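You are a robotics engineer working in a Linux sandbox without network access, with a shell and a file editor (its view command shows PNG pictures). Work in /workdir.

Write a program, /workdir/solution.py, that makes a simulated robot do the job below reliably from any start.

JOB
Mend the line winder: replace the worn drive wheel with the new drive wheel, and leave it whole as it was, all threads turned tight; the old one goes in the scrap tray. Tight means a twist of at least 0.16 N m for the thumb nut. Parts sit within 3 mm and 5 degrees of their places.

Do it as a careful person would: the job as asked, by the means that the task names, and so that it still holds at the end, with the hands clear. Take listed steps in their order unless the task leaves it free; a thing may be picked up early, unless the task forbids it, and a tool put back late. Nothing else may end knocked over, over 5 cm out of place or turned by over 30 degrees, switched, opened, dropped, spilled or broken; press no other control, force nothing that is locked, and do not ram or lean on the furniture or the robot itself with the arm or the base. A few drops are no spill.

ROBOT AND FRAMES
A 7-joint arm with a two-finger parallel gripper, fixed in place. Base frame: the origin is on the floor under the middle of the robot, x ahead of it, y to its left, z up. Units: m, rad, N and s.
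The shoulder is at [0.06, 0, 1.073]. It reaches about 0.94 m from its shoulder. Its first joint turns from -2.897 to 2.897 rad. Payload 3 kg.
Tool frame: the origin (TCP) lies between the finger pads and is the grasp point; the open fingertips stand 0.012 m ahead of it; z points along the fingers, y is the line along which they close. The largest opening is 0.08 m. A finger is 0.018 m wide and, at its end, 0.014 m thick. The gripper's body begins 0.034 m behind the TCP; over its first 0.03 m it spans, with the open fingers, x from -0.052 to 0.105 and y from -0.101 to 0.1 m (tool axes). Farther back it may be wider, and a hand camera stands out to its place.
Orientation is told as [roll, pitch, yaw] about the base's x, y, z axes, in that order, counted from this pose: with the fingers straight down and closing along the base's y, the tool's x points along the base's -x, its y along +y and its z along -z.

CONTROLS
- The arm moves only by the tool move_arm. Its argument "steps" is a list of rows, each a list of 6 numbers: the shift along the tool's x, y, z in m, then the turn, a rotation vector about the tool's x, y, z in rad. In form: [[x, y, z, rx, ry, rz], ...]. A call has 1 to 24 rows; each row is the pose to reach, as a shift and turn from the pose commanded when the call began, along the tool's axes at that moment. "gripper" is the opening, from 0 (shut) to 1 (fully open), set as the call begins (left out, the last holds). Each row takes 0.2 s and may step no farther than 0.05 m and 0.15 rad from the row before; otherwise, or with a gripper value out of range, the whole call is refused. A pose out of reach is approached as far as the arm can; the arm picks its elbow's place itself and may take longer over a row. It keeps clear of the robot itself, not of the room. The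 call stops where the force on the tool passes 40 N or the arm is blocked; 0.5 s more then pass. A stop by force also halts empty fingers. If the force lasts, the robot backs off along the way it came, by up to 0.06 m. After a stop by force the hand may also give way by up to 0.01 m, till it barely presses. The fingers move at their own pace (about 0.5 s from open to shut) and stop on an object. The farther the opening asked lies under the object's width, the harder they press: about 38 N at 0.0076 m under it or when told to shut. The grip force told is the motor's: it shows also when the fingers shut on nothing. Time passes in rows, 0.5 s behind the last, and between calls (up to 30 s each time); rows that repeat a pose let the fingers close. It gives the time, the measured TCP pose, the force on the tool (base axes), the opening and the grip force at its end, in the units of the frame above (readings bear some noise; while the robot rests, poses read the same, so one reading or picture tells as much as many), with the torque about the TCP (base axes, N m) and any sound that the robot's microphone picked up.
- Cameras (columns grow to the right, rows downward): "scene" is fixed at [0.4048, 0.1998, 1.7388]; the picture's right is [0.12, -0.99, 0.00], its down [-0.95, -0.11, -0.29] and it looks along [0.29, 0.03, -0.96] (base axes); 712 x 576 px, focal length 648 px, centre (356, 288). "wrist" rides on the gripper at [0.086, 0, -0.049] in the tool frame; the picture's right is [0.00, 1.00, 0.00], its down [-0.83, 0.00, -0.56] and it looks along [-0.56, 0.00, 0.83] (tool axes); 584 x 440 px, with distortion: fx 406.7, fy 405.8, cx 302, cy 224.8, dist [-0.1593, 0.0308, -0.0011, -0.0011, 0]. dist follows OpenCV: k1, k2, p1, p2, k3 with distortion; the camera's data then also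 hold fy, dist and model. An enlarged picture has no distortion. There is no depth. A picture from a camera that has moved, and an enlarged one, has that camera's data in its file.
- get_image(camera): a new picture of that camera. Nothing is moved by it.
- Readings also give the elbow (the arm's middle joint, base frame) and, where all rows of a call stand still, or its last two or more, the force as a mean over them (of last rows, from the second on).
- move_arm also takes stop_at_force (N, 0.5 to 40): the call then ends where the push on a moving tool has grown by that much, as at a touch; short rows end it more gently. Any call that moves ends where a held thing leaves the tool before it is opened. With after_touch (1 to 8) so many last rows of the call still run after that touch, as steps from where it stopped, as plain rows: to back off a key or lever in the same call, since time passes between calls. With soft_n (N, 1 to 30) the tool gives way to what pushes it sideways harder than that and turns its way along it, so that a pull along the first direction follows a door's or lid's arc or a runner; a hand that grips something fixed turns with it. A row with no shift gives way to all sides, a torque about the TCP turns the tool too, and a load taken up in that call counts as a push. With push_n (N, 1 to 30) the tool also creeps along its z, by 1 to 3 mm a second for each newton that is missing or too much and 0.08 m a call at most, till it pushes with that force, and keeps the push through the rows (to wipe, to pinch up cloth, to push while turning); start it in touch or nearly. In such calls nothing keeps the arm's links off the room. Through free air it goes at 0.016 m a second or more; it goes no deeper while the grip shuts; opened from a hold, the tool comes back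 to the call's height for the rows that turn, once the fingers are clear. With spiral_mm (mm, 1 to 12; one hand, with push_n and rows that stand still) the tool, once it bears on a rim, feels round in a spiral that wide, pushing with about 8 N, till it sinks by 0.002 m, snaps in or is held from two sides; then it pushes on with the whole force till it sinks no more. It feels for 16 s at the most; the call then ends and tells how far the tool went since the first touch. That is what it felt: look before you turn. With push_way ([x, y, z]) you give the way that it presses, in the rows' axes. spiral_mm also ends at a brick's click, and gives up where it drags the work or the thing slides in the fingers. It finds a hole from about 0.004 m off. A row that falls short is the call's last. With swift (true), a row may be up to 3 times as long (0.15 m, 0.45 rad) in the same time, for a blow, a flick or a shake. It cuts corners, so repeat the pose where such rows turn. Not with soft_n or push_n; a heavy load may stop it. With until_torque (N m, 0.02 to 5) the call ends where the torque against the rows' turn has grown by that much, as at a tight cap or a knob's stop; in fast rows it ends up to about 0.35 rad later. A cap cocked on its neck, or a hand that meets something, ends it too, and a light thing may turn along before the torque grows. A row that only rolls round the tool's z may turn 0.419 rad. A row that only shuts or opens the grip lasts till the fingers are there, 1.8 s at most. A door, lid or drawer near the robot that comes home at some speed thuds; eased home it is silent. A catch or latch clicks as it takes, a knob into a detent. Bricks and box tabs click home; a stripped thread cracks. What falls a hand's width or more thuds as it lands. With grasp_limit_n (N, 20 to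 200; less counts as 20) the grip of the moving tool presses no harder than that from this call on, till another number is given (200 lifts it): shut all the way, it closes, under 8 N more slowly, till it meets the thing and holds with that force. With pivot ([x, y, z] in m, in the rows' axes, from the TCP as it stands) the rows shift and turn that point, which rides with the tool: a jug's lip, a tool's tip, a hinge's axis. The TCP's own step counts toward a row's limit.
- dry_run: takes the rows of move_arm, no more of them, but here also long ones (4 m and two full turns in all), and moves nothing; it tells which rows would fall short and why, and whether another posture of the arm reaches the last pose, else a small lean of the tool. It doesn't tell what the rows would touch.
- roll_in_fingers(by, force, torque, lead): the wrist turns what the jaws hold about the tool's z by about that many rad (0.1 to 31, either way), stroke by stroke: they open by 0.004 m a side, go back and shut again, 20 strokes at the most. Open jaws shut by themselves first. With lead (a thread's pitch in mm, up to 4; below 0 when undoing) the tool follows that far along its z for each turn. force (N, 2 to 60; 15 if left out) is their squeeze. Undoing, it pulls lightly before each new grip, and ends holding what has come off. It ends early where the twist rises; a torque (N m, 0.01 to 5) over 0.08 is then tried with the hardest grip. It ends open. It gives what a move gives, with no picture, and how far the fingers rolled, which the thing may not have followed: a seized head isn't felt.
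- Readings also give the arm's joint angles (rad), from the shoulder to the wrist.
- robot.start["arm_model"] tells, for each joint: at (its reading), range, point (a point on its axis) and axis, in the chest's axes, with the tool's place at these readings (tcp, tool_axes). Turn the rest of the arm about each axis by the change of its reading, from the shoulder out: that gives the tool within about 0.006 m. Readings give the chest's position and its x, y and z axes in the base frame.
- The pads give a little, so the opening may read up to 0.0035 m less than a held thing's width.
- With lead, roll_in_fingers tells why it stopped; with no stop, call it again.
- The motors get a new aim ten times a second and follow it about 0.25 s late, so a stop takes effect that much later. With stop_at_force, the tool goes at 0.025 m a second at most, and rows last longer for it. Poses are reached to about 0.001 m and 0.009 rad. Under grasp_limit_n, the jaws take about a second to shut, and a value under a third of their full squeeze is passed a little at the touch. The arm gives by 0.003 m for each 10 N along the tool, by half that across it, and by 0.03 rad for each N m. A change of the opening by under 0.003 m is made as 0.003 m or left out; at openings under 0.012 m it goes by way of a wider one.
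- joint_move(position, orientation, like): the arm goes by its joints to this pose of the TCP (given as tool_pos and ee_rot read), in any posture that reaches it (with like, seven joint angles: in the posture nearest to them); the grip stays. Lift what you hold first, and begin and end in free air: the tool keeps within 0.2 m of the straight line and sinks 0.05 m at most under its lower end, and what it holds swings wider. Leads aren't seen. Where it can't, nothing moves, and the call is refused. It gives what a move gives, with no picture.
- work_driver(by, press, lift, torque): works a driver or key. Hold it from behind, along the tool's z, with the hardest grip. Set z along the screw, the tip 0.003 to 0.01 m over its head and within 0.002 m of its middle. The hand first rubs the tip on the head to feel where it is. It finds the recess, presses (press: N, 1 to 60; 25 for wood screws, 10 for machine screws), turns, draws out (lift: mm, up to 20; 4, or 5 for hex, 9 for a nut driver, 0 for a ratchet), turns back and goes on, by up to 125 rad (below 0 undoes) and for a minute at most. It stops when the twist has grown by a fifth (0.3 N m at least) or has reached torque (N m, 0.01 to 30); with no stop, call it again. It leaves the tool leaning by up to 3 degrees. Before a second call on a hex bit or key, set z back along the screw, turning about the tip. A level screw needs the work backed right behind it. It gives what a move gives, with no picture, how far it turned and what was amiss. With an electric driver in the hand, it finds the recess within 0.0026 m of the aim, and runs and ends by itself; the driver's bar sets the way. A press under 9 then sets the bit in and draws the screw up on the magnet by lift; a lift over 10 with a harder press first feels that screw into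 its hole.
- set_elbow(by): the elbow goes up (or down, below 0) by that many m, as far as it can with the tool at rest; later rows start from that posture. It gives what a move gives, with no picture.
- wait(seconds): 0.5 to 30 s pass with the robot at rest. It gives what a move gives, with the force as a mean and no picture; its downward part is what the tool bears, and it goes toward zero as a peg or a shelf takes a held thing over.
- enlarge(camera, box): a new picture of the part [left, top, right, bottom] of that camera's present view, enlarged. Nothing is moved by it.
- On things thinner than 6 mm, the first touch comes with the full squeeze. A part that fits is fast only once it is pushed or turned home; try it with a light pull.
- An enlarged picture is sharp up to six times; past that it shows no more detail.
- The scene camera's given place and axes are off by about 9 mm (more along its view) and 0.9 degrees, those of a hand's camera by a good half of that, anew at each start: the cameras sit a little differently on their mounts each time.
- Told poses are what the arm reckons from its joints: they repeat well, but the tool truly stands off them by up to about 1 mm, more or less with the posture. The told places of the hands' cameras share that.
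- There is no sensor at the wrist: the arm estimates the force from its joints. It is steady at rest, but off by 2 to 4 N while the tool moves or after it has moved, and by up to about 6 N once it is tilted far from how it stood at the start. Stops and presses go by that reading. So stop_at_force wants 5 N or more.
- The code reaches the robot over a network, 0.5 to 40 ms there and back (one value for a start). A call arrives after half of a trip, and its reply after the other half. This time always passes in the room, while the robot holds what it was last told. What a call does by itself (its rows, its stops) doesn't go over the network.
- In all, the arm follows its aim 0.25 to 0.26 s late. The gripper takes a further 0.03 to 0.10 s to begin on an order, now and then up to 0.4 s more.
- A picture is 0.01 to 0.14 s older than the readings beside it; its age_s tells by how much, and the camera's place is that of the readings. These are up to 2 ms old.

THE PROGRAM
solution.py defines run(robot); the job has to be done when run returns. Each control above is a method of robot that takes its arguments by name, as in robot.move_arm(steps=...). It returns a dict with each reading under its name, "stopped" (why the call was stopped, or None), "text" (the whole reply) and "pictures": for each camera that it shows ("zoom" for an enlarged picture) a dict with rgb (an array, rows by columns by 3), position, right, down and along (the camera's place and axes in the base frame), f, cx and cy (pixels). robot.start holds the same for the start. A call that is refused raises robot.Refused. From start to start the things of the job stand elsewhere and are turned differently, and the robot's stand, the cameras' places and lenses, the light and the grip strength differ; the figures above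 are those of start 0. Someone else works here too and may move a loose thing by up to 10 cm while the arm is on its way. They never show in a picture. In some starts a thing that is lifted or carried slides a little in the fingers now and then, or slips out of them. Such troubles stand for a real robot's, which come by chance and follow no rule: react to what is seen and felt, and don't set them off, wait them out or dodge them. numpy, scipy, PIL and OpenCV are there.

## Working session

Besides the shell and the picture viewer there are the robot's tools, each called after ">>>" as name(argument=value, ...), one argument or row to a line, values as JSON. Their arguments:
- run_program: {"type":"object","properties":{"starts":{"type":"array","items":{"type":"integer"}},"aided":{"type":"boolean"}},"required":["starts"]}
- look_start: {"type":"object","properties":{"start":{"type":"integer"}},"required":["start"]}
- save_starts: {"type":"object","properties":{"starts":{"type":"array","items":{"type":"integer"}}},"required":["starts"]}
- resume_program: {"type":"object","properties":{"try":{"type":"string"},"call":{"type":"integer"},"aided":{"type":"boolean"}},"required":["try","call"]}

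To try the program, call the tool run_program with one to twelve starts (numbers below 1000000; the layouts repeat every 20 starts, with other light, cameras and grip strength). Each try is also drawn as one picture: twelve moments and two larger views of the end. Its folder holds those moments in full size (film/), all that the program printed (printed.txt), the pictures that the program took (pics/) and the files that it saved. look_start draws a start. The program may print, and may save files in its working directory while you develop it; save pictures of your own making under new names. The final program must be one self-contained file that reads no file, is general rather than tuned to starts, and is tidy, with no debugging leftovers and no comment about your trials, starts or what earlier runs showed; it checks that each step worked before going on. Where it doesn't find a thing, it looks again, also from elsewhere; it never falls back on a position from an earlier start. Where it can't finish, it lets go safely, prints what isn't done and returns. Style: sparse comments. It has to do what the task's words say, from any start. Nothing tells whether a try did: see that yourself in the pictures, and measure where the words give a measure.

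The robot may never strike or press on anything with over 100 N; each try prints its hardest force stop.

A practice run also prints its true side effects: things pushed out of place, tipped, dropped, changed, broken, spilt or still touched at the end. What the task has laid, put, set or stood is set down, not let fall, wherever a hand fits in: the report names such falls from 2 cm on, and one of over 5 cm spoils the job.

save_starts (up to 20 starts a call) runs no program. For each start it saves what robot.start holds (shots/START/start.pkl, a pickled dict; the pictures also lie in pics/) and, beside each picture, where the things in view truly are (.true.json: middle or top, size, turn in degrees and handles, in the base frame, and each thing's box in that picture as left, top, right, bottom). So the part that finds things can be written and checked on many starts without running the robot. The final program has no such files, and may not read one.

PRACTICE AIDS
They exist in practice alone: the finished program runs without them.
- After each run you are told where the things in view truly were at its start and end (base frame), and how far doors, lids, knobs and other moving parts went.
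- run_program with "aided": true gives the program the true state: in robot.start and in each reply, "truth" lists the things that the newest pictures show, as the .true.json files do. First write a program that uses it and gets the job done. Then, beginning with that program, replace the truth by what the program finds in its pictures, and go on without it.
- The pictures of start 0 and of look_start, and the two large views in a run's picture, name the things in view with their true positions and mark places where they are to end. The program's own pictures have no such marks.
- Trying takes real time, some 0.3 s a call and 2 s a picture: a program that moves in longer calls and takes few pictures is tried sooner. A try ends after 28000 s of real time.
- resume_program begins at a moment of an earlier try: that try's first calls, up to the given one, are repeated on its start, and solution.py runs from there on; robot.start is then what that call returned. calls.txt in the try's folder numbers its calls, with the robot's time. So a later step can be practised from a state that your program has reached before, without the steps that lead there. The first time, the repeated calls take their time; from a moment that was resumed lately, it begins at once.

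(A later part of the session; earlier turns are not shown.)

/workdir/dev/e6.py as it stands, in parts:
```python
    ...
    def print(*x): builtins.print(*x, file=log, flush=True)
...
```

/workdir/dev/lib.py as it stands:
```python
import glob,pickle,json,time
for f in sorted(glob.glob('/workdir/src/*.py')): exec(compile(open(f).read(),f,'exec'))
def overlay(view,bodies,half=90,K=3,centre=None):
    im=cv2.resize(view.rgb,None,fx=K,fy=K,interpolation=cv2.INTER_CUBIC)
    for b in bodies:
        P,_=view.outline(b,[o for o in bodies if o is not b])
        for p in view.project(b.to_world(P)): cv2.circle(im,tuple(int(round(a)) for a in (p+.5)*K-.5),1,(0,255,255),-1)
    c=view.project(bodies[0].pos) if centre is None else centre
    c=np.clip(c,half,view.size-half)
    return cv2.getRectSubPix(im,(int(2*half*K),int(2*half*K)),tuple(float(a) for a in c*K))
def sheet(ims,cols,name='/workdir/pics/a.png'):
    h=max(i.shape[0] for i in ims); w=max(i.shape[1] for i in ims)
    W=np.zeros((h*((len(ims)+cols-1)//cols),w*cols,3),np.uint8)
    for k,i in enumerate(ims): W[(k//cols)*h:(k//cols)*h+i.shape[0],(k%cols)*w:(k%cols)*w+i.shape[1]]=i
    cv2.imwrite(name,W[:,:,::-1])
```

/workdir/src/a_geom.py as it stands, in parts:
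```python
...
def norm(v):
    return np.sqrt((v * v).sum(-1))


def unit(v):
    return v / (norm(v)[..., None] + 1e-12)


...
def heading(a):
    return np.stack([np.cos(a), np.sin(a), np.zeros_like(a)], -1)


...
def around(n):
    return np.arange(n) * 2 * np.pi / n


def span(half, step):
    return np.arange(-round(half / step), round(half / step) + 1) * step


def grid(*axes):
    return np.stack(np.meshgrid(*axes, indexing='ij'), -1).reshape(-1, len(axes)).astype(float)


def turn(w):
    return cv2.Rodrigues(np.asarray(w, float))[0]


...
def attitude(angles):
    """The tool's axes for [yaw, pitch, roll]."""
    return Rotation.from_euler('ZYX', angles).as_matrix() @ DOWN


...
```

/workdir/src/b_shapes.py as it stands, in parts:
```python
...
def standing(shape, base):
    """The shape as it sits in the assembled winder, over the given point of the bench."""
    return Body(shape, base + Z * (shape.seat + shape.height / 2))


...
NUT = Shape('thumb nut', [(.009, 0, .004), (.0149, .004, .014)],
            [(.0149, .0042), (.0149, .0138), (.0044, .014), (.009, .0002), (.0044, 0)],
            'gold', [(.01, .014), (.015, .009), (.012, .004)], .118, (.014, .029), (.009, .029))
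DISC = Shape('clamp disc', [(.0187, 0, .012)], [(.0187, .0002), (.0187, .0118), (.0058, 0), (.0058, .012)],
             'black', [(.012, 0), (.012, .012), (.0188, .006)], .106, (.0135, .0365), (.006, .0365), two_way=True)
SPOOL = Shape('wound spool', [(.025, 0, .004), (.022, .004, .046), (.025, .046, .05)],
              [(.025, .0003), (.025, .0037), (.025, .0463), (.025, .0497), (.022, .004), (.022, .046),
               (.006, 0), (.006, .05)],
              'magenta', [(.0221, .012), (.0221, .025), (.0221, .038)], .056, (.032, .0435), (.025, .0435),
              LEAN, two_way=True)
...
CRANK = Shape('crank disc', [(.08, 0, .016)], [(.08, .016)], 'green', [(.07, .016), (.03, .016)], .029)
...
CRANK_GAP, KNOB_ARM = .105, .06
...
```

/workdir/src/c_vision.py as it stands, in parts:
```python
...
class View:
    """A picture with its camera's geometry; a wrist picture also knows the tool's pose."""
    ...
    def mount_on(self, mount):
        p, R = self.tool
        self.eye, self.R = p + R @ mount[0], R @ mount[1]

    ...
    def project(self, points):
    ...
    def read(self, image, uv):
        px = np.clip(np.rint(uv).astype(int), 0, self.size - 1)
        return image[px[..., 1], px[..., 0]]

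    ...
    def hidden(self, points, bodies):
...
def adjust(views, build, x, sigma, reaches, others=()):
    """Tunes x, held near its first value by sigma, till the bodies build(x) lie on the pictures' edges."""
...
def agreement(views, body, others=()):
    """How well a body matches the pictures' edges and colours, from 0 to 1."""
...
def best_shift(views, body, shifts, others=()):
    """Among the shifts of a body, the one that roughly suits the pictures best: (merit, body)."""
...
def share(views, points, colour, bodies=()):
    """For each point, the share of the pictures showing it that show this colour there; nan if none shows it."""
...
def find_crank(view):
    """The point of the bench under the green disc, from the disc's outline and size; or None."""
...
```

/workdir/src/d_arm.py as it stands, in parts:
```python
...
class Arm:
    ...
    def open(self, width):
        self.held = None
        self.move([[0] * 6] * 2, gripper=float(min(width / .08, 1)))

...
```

>>> run_program(
  starts=[1,3,4,6,9,10,13,15,16,17,18,19],
  aided=true,
)

```text
start 1: the program ran to its end; ended at 35 s after 35 calls; force stops 0; side effects: none; picture: runs/008_start1/film.png
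truly, at the start (base frame, m): new drive wheel middle [0.825, 0.054, 0.753], turned 24.0 degrees; wound spool middle [0.704, 0.265, 0.821], turned -45.0 degrees; clamp disc middle [0.704, 0.265, 0.852], turned -45.0 degrees; thumb nut middle [0.704, 0.265, 0.865], turned -45.0 degrees; worn drive wheel middle [0.704, 0.265, 0.783], turned -45.0 degrees; scrap top [0.467, 0.46, 0.744], turned -45.0 degrees
truly, at the end (base frame, m): new drive wheel middle [0.825, 0.054, 0.753], turned 24.0 degrees; wound spool middle [0.704, 0.265, 0.821], turned -45.0 degrees; clamp disc middle [0.704, 0.265, 0.852], turned -45.0 degrees; thumb nut middle [0.704, 0.265, 0.865], turned -45.0 degrees; worn drive wheel middle [0.704, 0.265, 0.783], turned -45.0 degrees; scrap top [0.467, 0.46, 0.744], turned -45.0 degrees; leaflet middle [0.799, 0.429, 0.873], turned -44.0 degrees; scrap tray middle [0.467, 0.46, 0.752], turned -45.0 degrees

start 3: the program ran to its end; ended at 35 s after 35 calls; force stops 0; side effects: none; picture: runs/008_start3/film.png
truly, at the start (base frame, m): new drive wheel middle [0.477, 0.551, 0.753], turned -114.0 degrees; wound spool middle [0.315, 0.583, 0.821], turned -45.0 degrees; clamp disc middle [0.315, 0.583, 0.852], turned -45.0 degrees; thumb nut middle [0.315, 0.583, 0.865], turned -45.0 degrees; worn drive wheel middle [0.315, 0.583, 0.783], turned -45.0 degrees; scrap top [0.078, 0.778, 0.744], turned -45.0 degrees
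truly, at the end (base frame, m): new drive wheel middle [0.477, 0.551, 0.753], turned -114.0 degrees; wound spool middle [0.315, 0.583, 0.821], turned -45.0 degrees; clamp disc middle [0.315, 0.583, 0.852], turned -45.0 degrees; thumb nut middle [0.315, 0.583, 0.865], turned -45.0 degrees; worn drive wheel middle [0.315, 0.583, 0.783], turned -45.0 degrees; scrap top [0.078, 0.778, 0.744], turned -45.0 degrees; leaflet middle [0.35, 0.854, 0.873], turned -39.0 degrees; scrap tray middle [0.078, 0.778, 0.752], turned -45.0 degrees

start 4: the program ran to its end; ended at 33 s after 35 calls; force stops 0; side effects: none; picture: runs/008_start4/film.png
truly, at the start (base frame, m): new drive wheel middle [0.739, -0.014, 0.753], turned 135.0 degrees; wound spool middle [0.704, 0.124, 0.821], turned -45.0 degrees; clamp disc middle [0.704, 0.124, 0.852], turned -45.0 degrees; thumb nut middle [0.704, 0.124, 0.865], turned -45.0 degrees; worn drive wheel middle [0.704, 0.124, 0.783], turned -45.0 degrees; scrap top [0.467, 0.318, 0.744], turned -45.0 degrees; scrap tray middle [0.467, 0.318, 0.752], turned -45.0 degrees
truly, at the end (base frame, m): new drive wheel middle [0.739, -0.014, 0.753], turned 135.0 degrees; wound spool middle [0.704, 0.124, 0.821], turned -45.0 degrees; clamp disc middle [0.704, 0.124, 0.852], turned -45.0 degrees; thumb nut middle [0.704, 0.124, 0.865], turned -45.0 degrees; worn drive wheel middle [0.704, 0.124, 0.783], turned -45.0 degrees; scrap top [0.467, 0.318, 0.744], turned -45.0 degrees; leaflet middle [0.849, 0.362, 0.873], turned -42.0 degrees; scrap tray middle [0.467, 0.318, 0.752], turned -45.0 degrees; card of kite line middle [0.955, -0.212, 0.748], turned 41.0 degrees

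start 6: the program ran to its end; ended at 34 s after 35 calls; force stops 0; side effects: none; picture: runs/008_start6/film.png
truly, at the start (base frame, m): new drive wheel middle [0.811, -0.008, 0.753], turned -60.0 degrees; wound spool middle [0.81, 0.159, 0.821], turned -45.0 degrees; clamp disc middle [0.81, 0.159, 0.852], turned -45.0 degrees; thumb nut middle [0.81, 0.159, 0.865], turned -45.0 degrees; worn drive wheel middle [0.81, 0.159, 0.783], turned -45.0 degrees; scrap top [0.573, 0.354, 0.744], turned -45.0 degrees
truly, at the end (base frame, m): new drive wheel middle [0.811, -0.008, 0.753], turned -60.0 degrees; wound spool middle [0.81, 0.159, 0.821], turned -45.0 degrees; clamp disc middle [0.81, 0.159, 0.852], turned -45.0 degrees; thumb nut middle [0.81, 0.159, 0.865], turned -45.0 degrees; worn drive wheel middle [0.81, 0.159, 0.783], turned -45.0 degrees; scrap top [0.573, 0.354, 0.744], turned -45.0 degrees; scrap tray middle [0.573, 0.354, 0.752], turned -45.0 degrees; leaflet middle [0.914, 0.483, 0.873], turned -52.0 degrees; card of kite line middle [1.061, -0.177, 0.748], turned 41.0 degrees

start 9: the program ran to its end; ended at 34 s after 35 calls; force stops 0; side effects: none; picture: runs/008_start9/film.png
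truly, at the start (base frame, m): new drive wheel middle [0.706, 0.045, 0.753], turned 13.0 degrees; wound spool middle [0.704, 0.194, 0.821], turned -45.0 degrees; clamp disc middle [0.704, 0.194, 0.852], turned -45.0 degrees; thumb nut middle [0.704, 0.194, 0.865], turned -45.0 degrees; worn drive wheel middle [0.704, 0.194, 0.783], turned -45.0 degrees; scrap top [0.467, 0.389, 0.744], turned -45.0 degrees; scrap tray middle [0.467, 0.389, 0.752], turned -45.0 degrees
truly, at the end (base frame, m): new drive wheel middle [0.706, 0.045, 0.753], turned 13.0 degrees; wound spool middle [0.704, 0.194, 0.821], turned -45.0 degrees; clamp disc middle [0.704, 0.194, 0.852], turned -45.0 degrees; thumb nut middle [0.704, 0.194, 0.865], turned -45.0 degrees; worn drive wheel middle [0.704, 0.194, 0.783], turned -45.0 degrees; scrap tray middle [0.467, 0.389, 0.752], turned -45.0 degrees; leaflet middle [0.913, 0.471, 0.873], turned -37.0 degrees

start 10: the program ran to its end; ended at 33 s after 35 calls; force stops 0; side effects: none; picture: runs/008_start10/film.png
truly, at the start (base frame, m): new drive wheel middle [0.806, 0.105, 0.753], turned 119.0 degrees; wound spool middle [0.633, 0.194, 0.821], turned -45.0 degrees; clamp disc middle [0.633, 0.194, 0.852], turned -45.0 degrees; thumb nut middle [0.633, 0.194, 0.865], turned -45.0 degrees; worn drive wheel middle [0.633, 0.194, 0.783], turned -45.0 degrees; scrap top [0.396, 0.389, 0.744], turned -45.0 degrees
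truly, at the end (base frame, m): new drive wheel middle [0.806, 0.105, 0.753], turned 119.0 degrees; wound spool middle [0.633, 0.194, 0.821], turned -45.0 degrees; clamp disc middle [0.633, 0.194, 0.852], turned -45.0 degrees; thumb nut middle [0.633, 0.194, 0.865], turned -45.0 degrees; worn drive wheel middle [0.633, 0.194, 0.783], turned -45.0 degrees; scrap top [0.396, 0.389, 0.744], turned -45.0 degrees; scrap tray middle [0.396, 0.389, 0.752], turned -45.0 degrees; leaflet middle [0.724, 0.539, 0.873], turned -30.0 degrees

start 13: the program ran to its end; ended at 34 s after 35 calls; force stops 0; side effects: none; picture: runs/008_start13/film.png
truly, at the start (base frame, m): new drive wheel middle [0.858, 0.21, 0.753], turned -130.0 degrees; wound spool middle [0.739, 0.23, 0.821], turned -45.0 degrees; clamp disc middle [0.739, 0.23, 0.852], turned -45.0 degrees; thumb nut middle [0.739, 0.23, 0.865], turned -45.0 degrees; worn drive wheel middle [0.739, 0.23, 0.783], turned -45.0 degrees; scrap top [0.502, 0.424, 0.744], turned -45.0 degrees
truly, at the end (base frame, m): new drive wheel middle [0.858, 0.21, 0.753], turned -130.0 degrees; wound spool middle [0.739, 0.23, 0.821], turned -45.0 degrees; clamp disc middle [0.739, 0.23, 0.852], turned -45.0 degrees; thumb nut middle [0.739, 0.23, 0.865], turned -45.0 degrees; worn drive wheel middle [0.739, 0.23, 0.783], turned -45.0 degrees; scrap top [0.502, 0.424, 0.744], turned -45.0 degrees; leaflet middle [0.903, 0.447, 0.873], turned -55.0 degrees; scrap tray middle [0.502, 0.424, 0.752], turned -45.0 degrees

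start 15: the program ran to its end; ended at 32 s after 35 calls; force stops 0; side effects: none; picture: runs/008_start15/film.png
truly, at the start (base frame, m): new drive wheel middle [0.751, -0.021, 0.753], turned 119.0 degrees; wound spool middle [0.81, 0.088, 0.821], turned -45.0 degrees; clamp disc middle [0.81, 0.088, 0.852], turned -45.0 degrees; thumb nut middle [0.81, 0.088, 0.865], turned -45.0 degrees; worn drive wheel middle [0.81, 0.088, 0.783], turned -45.0 degrees; scrap top [0.573, 0.283, 0.744], turned -45.0 degrees
truly, at the end (base frame, m): new drive wheel middle [0.751, -0.021, 0.753], turned 119.0 degrees; wound spool middle [0.81, 0.088, 0.821], turned -45.0 degrees; clamp disc middle [0.81, 0.088, 0.852], turned -45.0 degrees; thumb nut middle [0.81, 0.088, 0.865], turned -45.0 degrees; worn drive wheel middle [0.81, 0.088, 0.783], turned -45.0 degrees; leaflet middle [0.865, 0.343, 0.873], turned -53.0 degrees

start 16: the program ran to its end; ended at 35 s after 35 calls; force stops 0; side effects: none; picture: runs/008_start16/film.png
truly, at the start (base frame, m): new drive wheel middle [0.711, 0.045, 0.753], turned -102.0 degrees; wound spool middle [0.845, 0.124, 0.821], turned -45.0 degrees; clamp disc middle [0.845, 0.124, 0.852], turned -45.0 degrees; thumb nut middle [0.845, 0.124, 0.865], turned -45.0 degrees; worn drive wheel middle [0.845, 0.124, 0.783], turned -45.0 degrees; scrap top [0.608, 0.318, 0.744], turned -45.0 degrees; scrap tray middle [0.608, 0.318, 0.752], turned -45.0 degrees
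truly, at the end (base frame, m): new drive wheel middle [0.711, 0.045, 0.753], turned -102.0 degrees; wound spool middle [0.845, 0.124, 0.821], turned -45.0 degrees; clamp disc middle [0.845, 0.124, 0.852], turned -45.0 degrees; thumb nut middle [0.845, 0.124, 0.865], turned -45.0 degrees; worn drive wheel middle [0.845, 0.124, 0.783], turned -45.0 degrees; leaflet middle [1.042, 0.206, 0.873], turned -54.0 degrees; scrap tray middle [0.608, 0.318, 0.752], turned -45.0 degrees; card of kite line middle [1.096, -0.212, 0.748], turned 41.0 degrees

start 17: the program ran to its end; ended at 34 s after 35 calls; force stops 0; side effects: none; picture: runs/008_start17/film.png
truly, at the start (base frame, m): new drive wheel middle [0.684, 0.12, 0.753], turned 175.0 degrees; wound spool middle [0.704, 0.265, 0.821], turned -45.0 degrees; clamp disc middle [0.704, 0.265, 0.852], turned -45.0 degrees; thumb nut middle [0.704, 0.265, 0.865], turned -45.0 degrees; worn drive wheel middle [0.704, 0.265, 0.783], turned -45.0 degrees; scrap top [0.467, 0.46, 0.744], turned -45.0 degrees
truly, at the end (base frame, m): new drive wheel middle [0.684, 0.12, 0.753], turned 175.0 degrees; wound spool middle [0.704, 0.265, 0.821], turned -45.0 degrees; clamp disc middle [0.704, 0.265, 0.852], turned -45.0 degrees; thumb nut middle [0.704, 0.265, 0.865], turned -45.0 degrees; worn drive wheel middle [0.704, 0.265, 0.783], turned -45.0 degrees; scrap top [0.467, 0.46, 0.744], turned -45.0 degrees; leaflet middle [0.806, 0.471, 0.873], turned -33.0 degrees; scrap tray middle [0.467, 0.46, 0.752], turned -45.0 degrees; card of kite line middle [0.955, -0.071, 0.748], turned 41.0 degrees

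start 18: the program ran to its end; ended at 33 s after 35 calls; force stops 0; side effects: none; picture: runs/008_start18/film.png
truly, at the start (base frame, m): new drive wheel middle [0.664, -0.01, 0.753], turned 140.0 degrees; wound spool middle [0.704, 0.124, 0.821], turned -45.0 degrees; clamp disc middle [0.704, 0.124, 0.852], turned -45.0 degrees; thumb nut middle [0.704, 0.124, 0.865], turned -45.0 degrees; worn drive wheel middle [0.704, 0.124, 0.783], turned -45.0 degrees; scrap top [0.467, 0.318, 0.744], turned -45.0 degrees
truly, at the end (base frame, m): new drive wheel middle [0.664, -0.01, 0.753], turned 140.0 degrees; wound spool middle [0.704, 0.124, 0.821], turned -45.0 degrees; clamp disc middle [0.704, 0.124, 0.852], turned -45.0 degrees; thumb nut middle [0.704, 0.124, 0.865], turned -45.0 degrees; worn drive wheel middle [0.704, 0.124, 0.783], turned -45.0 degrees; scrap top [0.467, 0.318, 0.744], turned -45.0 degrees; leaflet middle [0.773, 0.37, 0.873], turned -49.0 degrees; scrap tray middle [0.467, 0.318, 0.752], turned -45.0 degrees; card of kite line middle [0.955, -0.212, 0.748], turned 41.0 degrees

start 19: the program ran to its end; ended at 33 s after 35 calls; force stops 0; side effects: none; picture: runs/008_start19/film.png
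truly, at the start (base frame, m): new drive wheel middle [0.907, 0.148, 0.753], turned 155.0 degrees; wound spool middle [0.81, 0.23, 0.821], turned -45.0 degrees; clamp disc middle [0.81, 0.23, 0.852], turned -45.0 degrees; thumb nut middle [0.81, 0.23, 0.865], turned -45.0 degrees; worn drive wheel middle [0.81, 0.23, 0.783], turned -45.0 degrees; scrap top [0.573, 0.424, 0.744], turned -45.0 degrees
truly, at the end (base frame, m): new drive wheel middle [0.907, 0.148, 0.753], turned 155.0 degrees; wound spool middle [0.81, 0.23, 0.821], turned -45.0 degrees; clamp disc middle [0.81, 0.23, 0.852], turned -45.0 degrees; thumb nut middle [0.81, 0.23, 0.865], turned -45.0 degrees; worn drive wheel middle [0.81, 0.23, 0.783], turned -45.0 degrees; scrap top [0.573, 0.424, 0.744], turned -45.0 degrees; leaflet middle [0.992, 0.496, 0.873], turned -46.0 degrees; scrap tray middle [0.573, 0.424, 0.752], turned -45.0 degrees; card of kite line middle [1.061, -0.106, 0.748], turned 41.0 degrees; roll of tail ribbon middle [1.156, -0.018, 0.749], turned -45.0 degrees
```

```bash
cd /workdir; cat runs/008_start16/log.txt | cut -c1-420 | tail -26; grep -c BLOCKED runs/008*/log.txt | tr '\n' ' '; ls runs/008_start16/pics | head -30 | tr '\n' ' '; cat runs/008_start16/pics/*2_wrist.json | head -c 700
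cat >> dev/lib.py <<'E'
import os
from PIL import Image
def load(run,mount=None):
    """the wrist views of a run, in order"""
    SH=pickle.load(open(run+'/shots.pkl','rb')); out=[]
    files=sorted((f for f in glob.glob(run+'/pics/*_wrist.png') if not os.path.basename(f).startswith('000')),key=lambda f:int(os.path.basename(f).split('_')[0]))
    for s,f in zip(SH,files):
        pic=json.load(open(f[:-4]+'.json')); pic['rgb']=np.array(Image.open(f).convert('RGB'))
        v=View(pic,(s['pose'][:3],attitude(s['pose'][3:])),mount or s['mount'],s['w']); v.shot=s; v.file=f; out.append(v)
    return out
np.set_printoptions(suppress=True,precision=4,linewidth=160)
E
python3 - <<'E'
exec(open('dev/lib.py').read())
ims=[]
for s in (1,16,9):
    V=load(f'runs/008_start{s}'); ims+=[cv2.resize(v.rgb,None,fx=.55,fy=.55,interpolation=cv2.INTER_AREA) for v in V]
sheet(ims,5)
E
```

```text
[0.7715964  0.19310112 0.7488413 ] [0.84453553 0.11757044 0.7488413 ]
every row is in reach
[0.62997122 0.32986282 1.04267744 3.66615282 0.4712389  0.        ] [6.30100000e-01 3.29600000e-01 1.04320000e+00 3.66318531e+00
 4.75000000e-01 2.00000000e-03]
every row is in reach
[0.93410683 0.00956074 1.04267744 3.15247227 0.4712389  0.        ] [9.35500000e-01 1.07000000e-02 1.04180000e+00 3.15518531e+00
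 4.63000000e-01 2.00000000e-03]
every row is in reach
[0.84453553 0.11757044 0.9528413  3.24875295 0.7        0.        ] [0.8451     0.1166     0.9518     3.24618531 0.702      0.        ]
every row is in reach
[0.84453553 0.11757044 0.9228413  2.54875295 0.         0.        ] [ 0.8443  0.1184  0.9232  2.553   0.004  -0.003 ]
every row is in reach
[0.84453553 0.11757044 0.9828413  1.34875295 0.         0.        ] [ 8.41200000e-01  1.17800000e-01  9.83400000e-01  1.35100000e+00
 -2.00000000e-03  1.11022302e-16]
every row is in reach
[0.84453553 0.11757044 0.9228413  0.14875295 0.         0.        ] [0.8441 0.1176 0.9226 0.143  0.     0.002 ]
every row is in reach
[ 0.84453553  0.11757044  0.9428413   0.14875295 -0.4         0.        ] [ 0.8449  0.1169  0.9424  0.155  -0.396  -0.003 ]
every row is in reach
[ 0.84453553  0.11757044  0.9728413  -1.15124705  0.3         0.        ] [ 0.8231  0.1143  0.9739 -1.153   0.305   0.002 ]
every row is in reach
[ 0.84453553  0.11757044  0.9228413  -1.15124705  0.          0.        ] [ 8.443e-01  1.174e-01  9.221e-01 -1.148e+00 -5.000e-03 -1.000e-03]
[0.45, 0.1, 0.8, 3.3, 0.75, 0] dict_keys(['stopped', 'text', 'would fall short', 'truth', 'pictures']) None would fall short: row 9, 10, 11 (row 9: joint 7 at its end (1 is at the shoulder); short by 0.009 m and 1.344 rad; another posture of the arm reaches the last pose)
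[0.95, 0.1, 0.8, 0, 0, 0] dict_keys(['stopped', 'text', 'every row is in reach', 'truth', 'pictures']) None every row is in reach
[0.7, 0.1, 0.8, 0, 0.75, 0] dict_keys(['stopped', 'text', 'every row is in reach', 'truth', 'pictures']) None every row is in reach
[0.55, 0.1, 0.78, 1.8, 0.75, 0] dict_keys(['stopped', 'text', 'every row is in reach', 'truth', 'pictures']) None every row is in reach
runs/008_start1/log.txt:0 runs/008_start10/log.txt:0 runs/008_start13/log.txt:0 runs/008_start15/log.txt:0 runs/008_start16/log.txt:0 runs/008_start17/log.txt:0 runs/008_start18/log.txt:0 runs/008_start19/log.txt:0 runs/008_start3/log.txt:0 runs/008_start4/log.txt:0 runs/008_start6/log.txt:0 runs/008_start9/log.txt:0 000_scene.json 000_scene.png 000_wrist.json 000_wrist.png 005_wrist.json 005_wrist.png 008_wrist.json 008_wrist.png 012_wrist.json 012_wrist.png 015_wrist.json 015_wrist.png 019_wrist.json 019_wrist.png 022_wrist.json 022_wrist.png 026_wrist.json 026_wrist.png 029_wrist.json 029_wrist.png 033_wrist.json 033_wrist.png 036_wrist.json 036_wrist.png {"position": [0.9902, 0.0118, 1.1242], "right": [0.0138, -0.9999, 0.0005], "down": [-0.9909, -0.0136, 0.1343], "along": [-0.1343, -0.0023, -0.991], "f": 406.7, "cx": 302.0, "cy": 224.8, "fy": 405.8, "dist": [-0.1593, 0.0308, -0.0011, -0.0011, 0], "model": "radial", "age_s": 0.022}{"position": [0.822, 0.0337, 1.0325], "right": [-0.976, 0.218, -0.0], "down": [0.1799, 0.8056, 0.5644], "along": [0.123, 0.5508, -0.8255], "f": 406.7, "cx": 302.0, "cy": 224.8, "fy": 405.8, "dist": [-0.1593, 0.0308, -0.0011, -0.0011, 0], "model": "radial", "age_s": 0.02}
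```

View /workdir/pics/a.png

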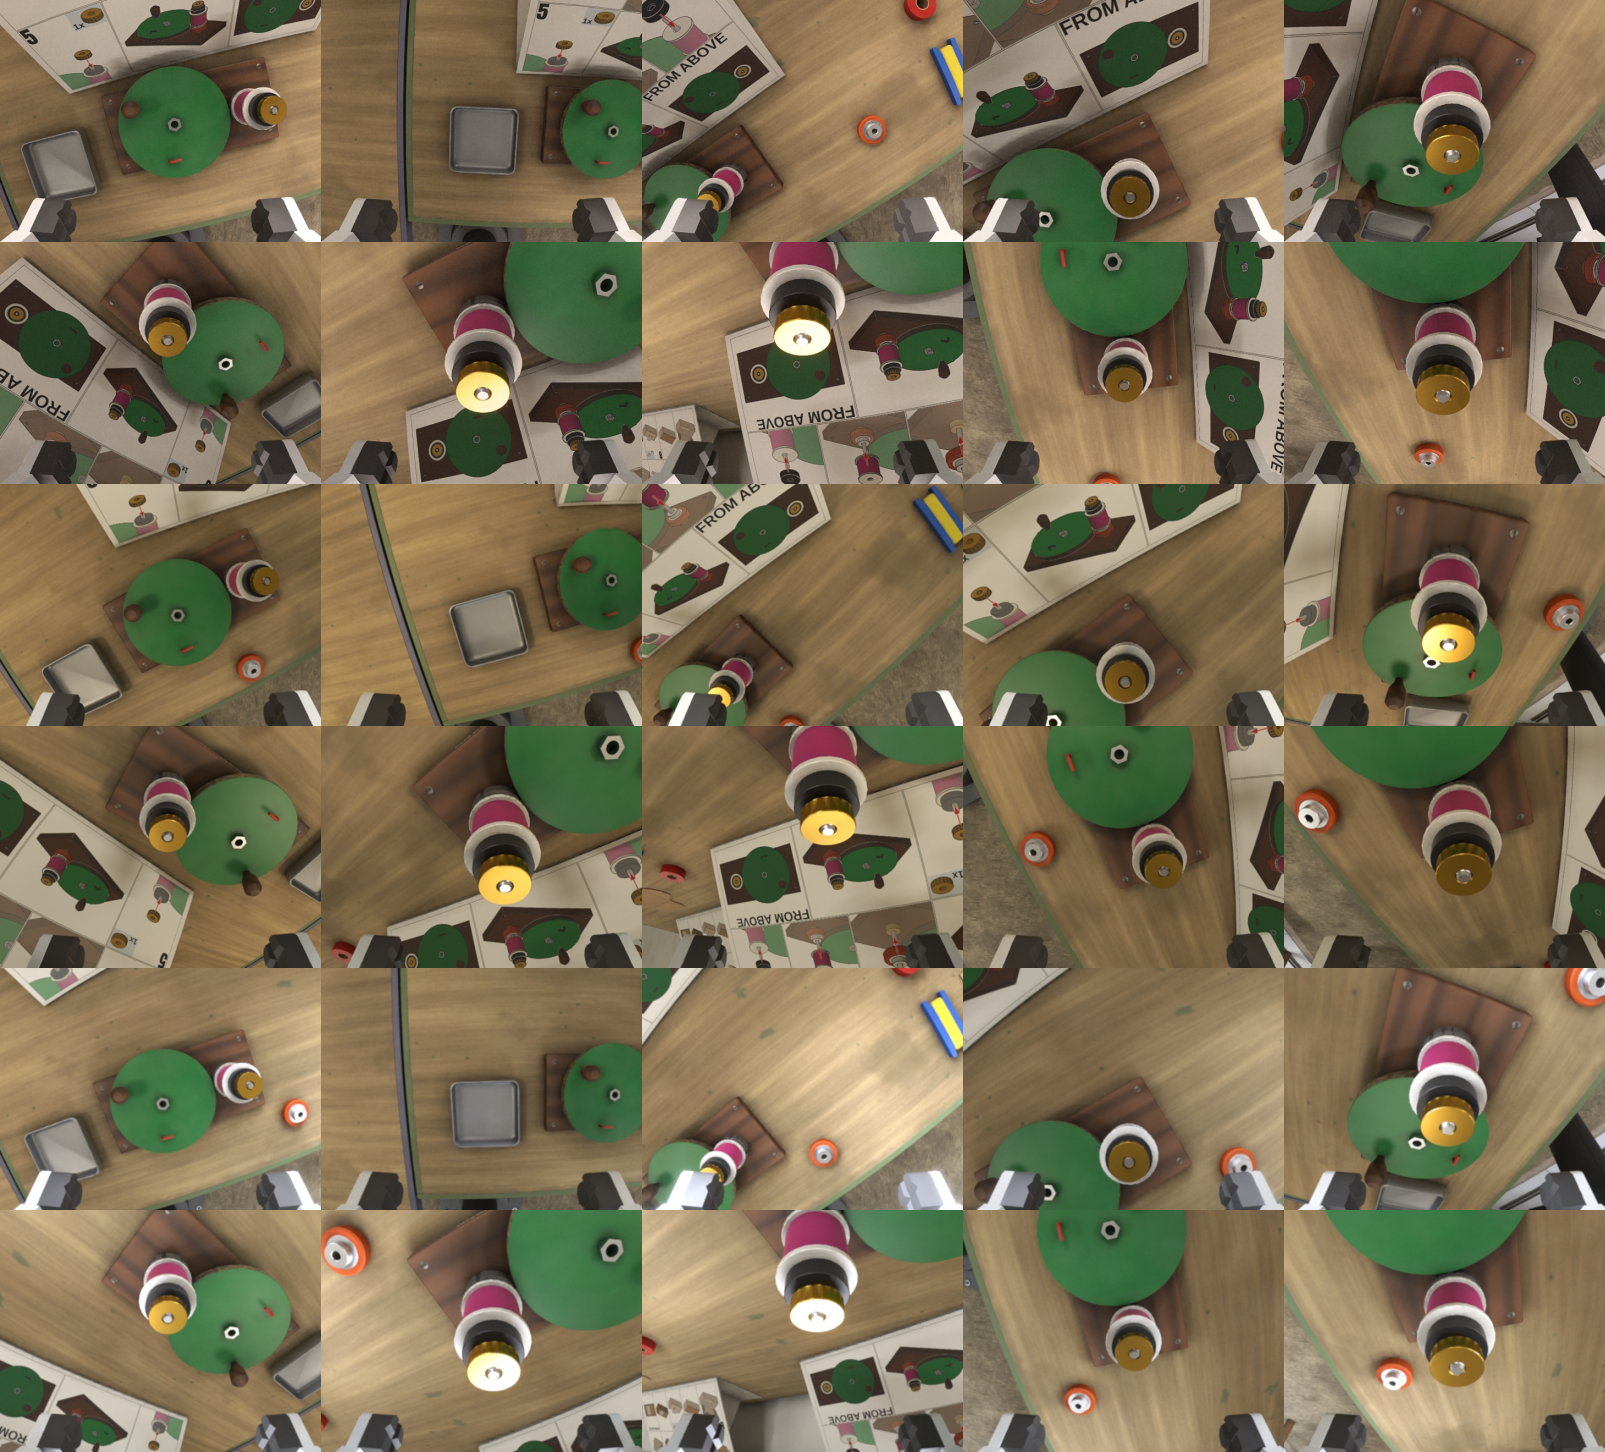

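```bash
cd /workdir; cat > dev/t6.py <<'E'
exec(open('dev/lib.py').read())
ims=[];cal={}
for s in (1,3,4,6,9,10,13,15,16,17,18,19):
    V=load(f'runs/008_start{s}')
    T={t['name']:t for t in json.load(open(f'shots/{s}/pics/000_scene.true.json'))['things']}
    St=np.r_[T['wound spool']['centre'][:2],.74]
    crank=find_crank(V[0]); v=V[0]
    best=max(around(180),key=lambda a:sum(best_shift([v],standing(s,crank+CRANK_GAP*heading(a)),np.zeros((1,3)))[0] for s in (SPOOL,NUT)))
    S=crank+CRANK_GAP*heading(best); m0=V[0].shot['mount']
    def build(x):
        global mount
        mount=(m0[0]+x[:3],m0[1]@turn(x[3:6]))
        for v in V: v.mount_on(mount)
        return [standing(sh,x[6:9]) for sh in(NUT,DISC,SPOOL)]+[standing(CRANK,np.r_[x[9:11],x[8]])]
    t=time.time()
    x=adjust(V,build,np.r_[np.zeros(6),S,crank[:2]],[.005]*3+[.01]*3+[.01]*5,(30,22,16,12,8,5,3,2))
    B=build(x)
    print(s,(S-St)*1e3,(x[6:9]-St)*1e3,'gap',round(norm(x[6:8]-x[9:11]),4),x[:6]*1e3,[float(round(agreement(V,b,[o for o in B if o is not b]),2)) for b in B],round(time.time()-t,1))
    cal[s]=(mount,x)
    S=x[6:9];U=unit(np.r_[x[9:11]-x[6:8],0]);W=np.cross(U,Z)
    us=np.arange(.5,-.45,-.005); vs=np.arange(.35,-.3,-.005)
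    P=S+us[None,:,None]*U+vs[:,None,None]*W
    w=share(V[:4],P,'wood',B); p=share(V[:4],P,'pale',B); g=share(V[:4],P,'grey',B)
    im=np.nan_to_num(np.stack([w,p,g],-1),nan=.3)
    ims.append(cv2.resize((im*255).astype(np.uint8),None,fx=2,fy=2,interpolation=cv2.INTER_NEAREST))
pickle.dump(cal,open('dev/cal8.pkl','wb'))
sheet(ims,4)
E
python3 dev/t6.py
```

```text
1 [1.335  2.3605 5.4688] [-0.5754 -0.0008 -0.3826] gap 0.105 [-2.76    2.706   5.1835 -3.291  -6.2074  3.9855] [0.68, 0.63, 0.78, 0.84] 2.8
3 [-2.9766  0.4314 11.1229] [-0.5153 -0.3087 -0.2669] gap 0.1047 [ -7.8226   1.3456   9.623    1.0134   0.649  -14.5143] [0.73, 0.62, 0.76, 0.8] 2.7
4 [ 0.7964 -3.7559  3.6302] [-0.1998 -0.2276  0.8666] gap 0.1048 [ 1.1873 -0.8314  3.8334 -0.9651 -9.3542  9.3909] [0.73, 0.54, 0.73, 0.8] 2.9
6 [-2.6428 -1.8523 -8.0352] [-0.5922  0.8596  0.2137] gap 0.1048 [ 4.5545  0.4754 -7.0488  9.7008 -7.2816  4.1283] [0.71, 0.65, 0.76, 0.86] 2.8
9 [-1.6403 -2.0753  3.9742] [-0.593   0.5271  0.2064] gap 0.1049 [ 0.1557 -1.1851  6.3459 -7.3676 -0.7836 -3.1471] [0.68, 0.52, 0.73, 0.81] 2.8
10 [-3.441  -0.5743 -3.9971] [-0.3965  0.343   0.129 ] gap 0.1048 [ 2.5798  1.2667 -2.4702  0.1693  0.8979  1.5874] [0.66, 0.63, 0.73, 0.82] 2.8
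13 [-2.4701 -4.3301  6.4425] [-0.0826 -0.9082 -0.0793] gap 0.1047 [-2.671  -2.9725  5.4061 14.9742  1.7765  7.831 ] [0.65, 0.6, 0.69, 0.82] 2.7
15 [-3.9926  1.5857  3.4262] [-0.5213  0.5627  0.5428] gap 0.1049 [-0.4807  3.9988  4.0347 -0.0874 -2.8946 -8.5624] [0.72, 0.64, 0.77, 0.88] 2.4
16 [-0.4645 -6.4296  8.8413] [ 0.1576 -0.1532  0.856 ] gap 0.1049 [-1.7284 -3.5106  9.1602 -4.8987 -3.7927  2.8629] [0.73, 0.61, 0.73, 0.86] 1.8
17 [ -2.5554   1.2424 -11.3458] [-0.402   0.4451  0.6781] gap 0.1049 [ 5.4098  0.7643 -9.8482 -2.3867  4.1201  3.3052] [0.71, 0.65, 0.78, 0.83] 1.8
18 [ -4.2811   1.7289 -10.1285] [-0.7386  0.9407  0.6615] gap 0.1049 [ 6.896  -0.6238 -8.5138  7.3913  5.5388 -2.0286] [0.72, 0.61, 0.78, 0.84] 1.8
19 [  2.3234  -0.5366 -13.5142] [0.0751 0.4585 1.6132] gap 0.1049 [  7.3595  -0.4373 -12.5617  -0.3052  -6.294   13.4098] [0.69, 0.49, 0.7, 0.83] 2.2
```

View /workdir/pics/a.png

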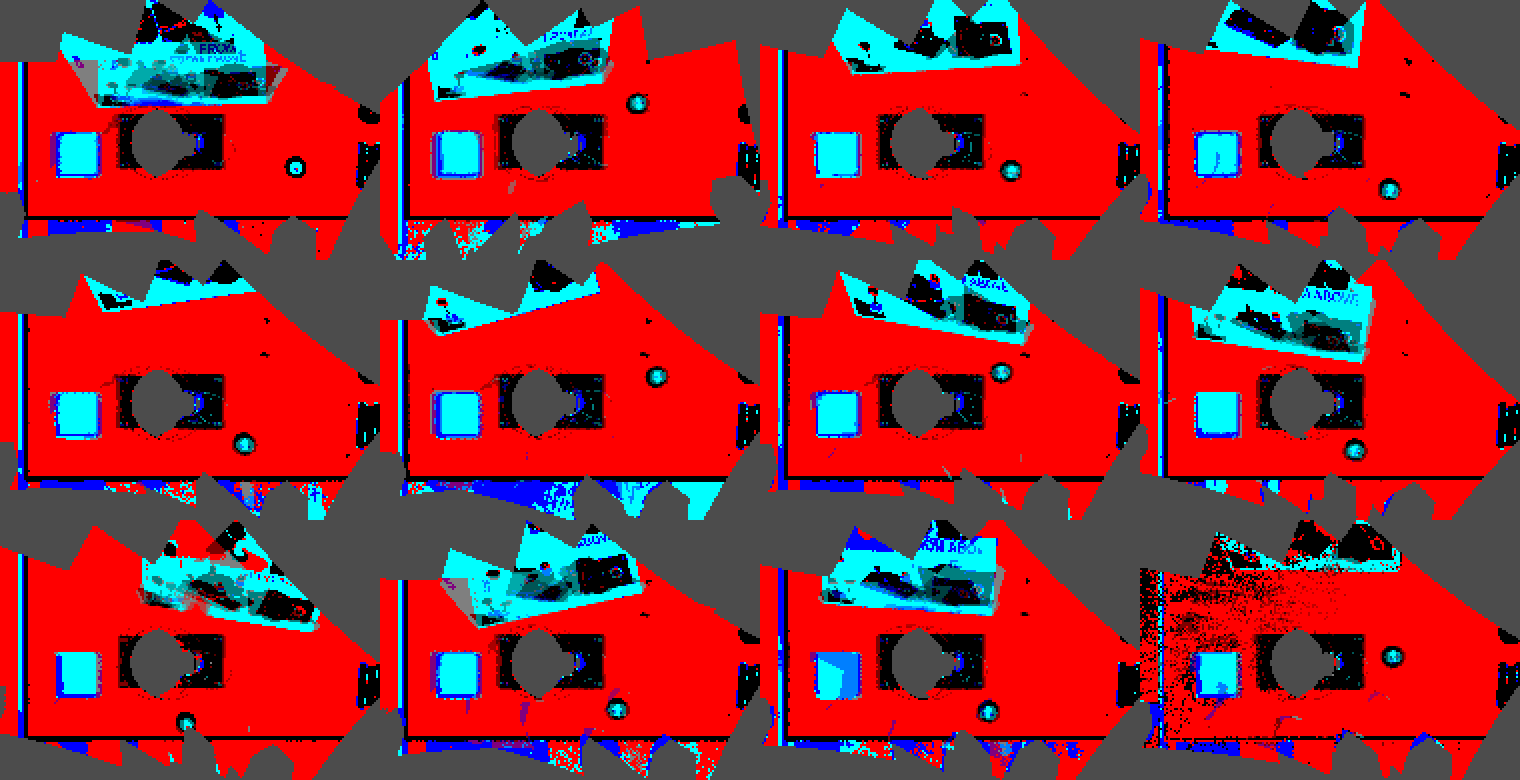

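```bash
cd /workdir; cat > dev/t7.py <<'E'
exec(open('dev/lib.py').read())
np.set_printoptions(precision=2)
cal=pickle.load(open('dev/cal8.pkl','rb'))
for s,(mount,x) in cal.items():
    V=load(f'runs/008_start{s}',mount)
    S=x[6:9];U=unit(np.r_[x[9:11]-x[6:8],0]);W=np.cross(U,Z)
    B=[standing(sh,x[6:9]) for sh in(NUT,DISC,SPOOL)]+[standing(CRANK,np.r_[x[9:11],x[8]])]
    g=grid(np.arange(-.2,.4,.01),np.arange(-.17,.06,.01)); g=g[(g[:,0]<-.07)|(g[:,1]<-.1)]
    P=S+g[:,:1]*U+g[:,1:]*W
    def chroma(v,P):
        ok=~v.hidden(P,B); c=v.read(v.smooth,v.project(P[ok]))+8
        return np.median(np.c_[np.log(c[:,[0,2]]/c[:,1:2]),c[:,1]/100],0) if ok.sum()>5 else np.zeros(3)
    Tr=S+.305*U-.03*W+grid(span(.03,.01),span(.03,.01),[.004])
    print(s,*[chroma(v,P) for v in (V[0],V[1],V[2],V[4],V[8])],'tray',chroma(V[1],Tr))
E
python3 dev/t7.py
```

```text
1 [ 0.19 -0.32  1.43] [ 0.2  -0.32  1.11] [ 0.19 -0.31  1.33] [ 0.2  -0.32  1.26] [ 0.19 -0.31  1.43] tray [ 0.05 -0.05  1.12]
3 [ 0.16 -0.29  1.34] [ 0.16 -0.3   1.33] [ 0.16 -0.28  1.26] [ 0.16 -0.28  1.21] [ 0.17 -0.28  1.17] tray [ 0.02 -0.02  1.45]
4 [ 0.19 -0.32  1.4 ] [ 0.19 -0.32  1.5 ] [ 0.2  -0.33  1.57] [ 0.19 -0.33  1.4 ] [ 0.19 -0.33  1.63] tray [ 0.06 -0.06  1.63]
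6 [ 0.13 -0.3   1.64] [ 0.13 -0.3   1.62] [ 0.13 -0.3   1.73] [ 0.14 -0.31  1.57] [ 0.13 -0.3   1.64] tray [ 0.01 -0.03  1.53]
9 [ 0.13 -0.26  1.61] [ 0.16 -0.3   1.19] [ 0.13 -0.25  1.8 ] [ 0.15 -0.3   1.39] [ 0.13 -0.26  1.5 ] tray [ 0.02 -0.03  1.34]
10 [ 0.15 -0.28  1.32] [ 0.15 -0.28  1.34] [ 0.16 -0.27  1.17] [ 0.15 -0.28  1.38] [ 0.16 -0.27  1.25] tray [-0.   -0.01  1.49]
13 [ 0.15 -0.31  1.44] [ 0.16 -0.32  1.4 ] [ 0.15 -0.31  1.68] [ 0.16 -0.32  1.34] [ 0.15 -0.3   1.63] tray [ 0.03 -0.04  1.36]
15 [ 0.19 -0.31  1.18] [ 0.19 -0.31  1.22] [ 0.2  -0.31  1.21] [ 0.19 -0.32  1.16] [ 0.19 -0.31  1.12] tray [ 0.05 -0.05  1.22]
16 [ 0.2  -0.37  1.11] [ 0.2  -0.38  1.22] [ 0.19 -0.35  1.15] [ 0.2  -0.38  1.23] [ 0.2  -0.37  1.09] tray [ 0.06 -0.12  1.42]
17 [ 0.18 -0.3   1.03] [ 0.19 -0.31  0.91] [ 0.18 -0.29  1.08] [ 0.18 -0.31  0.99] [ 0.18 -0.29  0.99] tray [ 0.04 -0.04  0.96]
18 [ 0.17 -0.3   1.68] [ 0.16 -0.3   1.33] [ 0.17 -0.3   1.71] [ 0.16 -0.3   1.38] [ 0.17 -0.3   1.68] tray [ 0.02 -0.01  1.11]
19 [ 0.24 -0.37  1.39] [ 0.26 -0.38  1.29] [ 0.24 -0.36  1.35] [ 0.25 -0.38  1.39] [ 0.24 -0.37  1.44] tray [ 0.13 -0.11  1.39]
```

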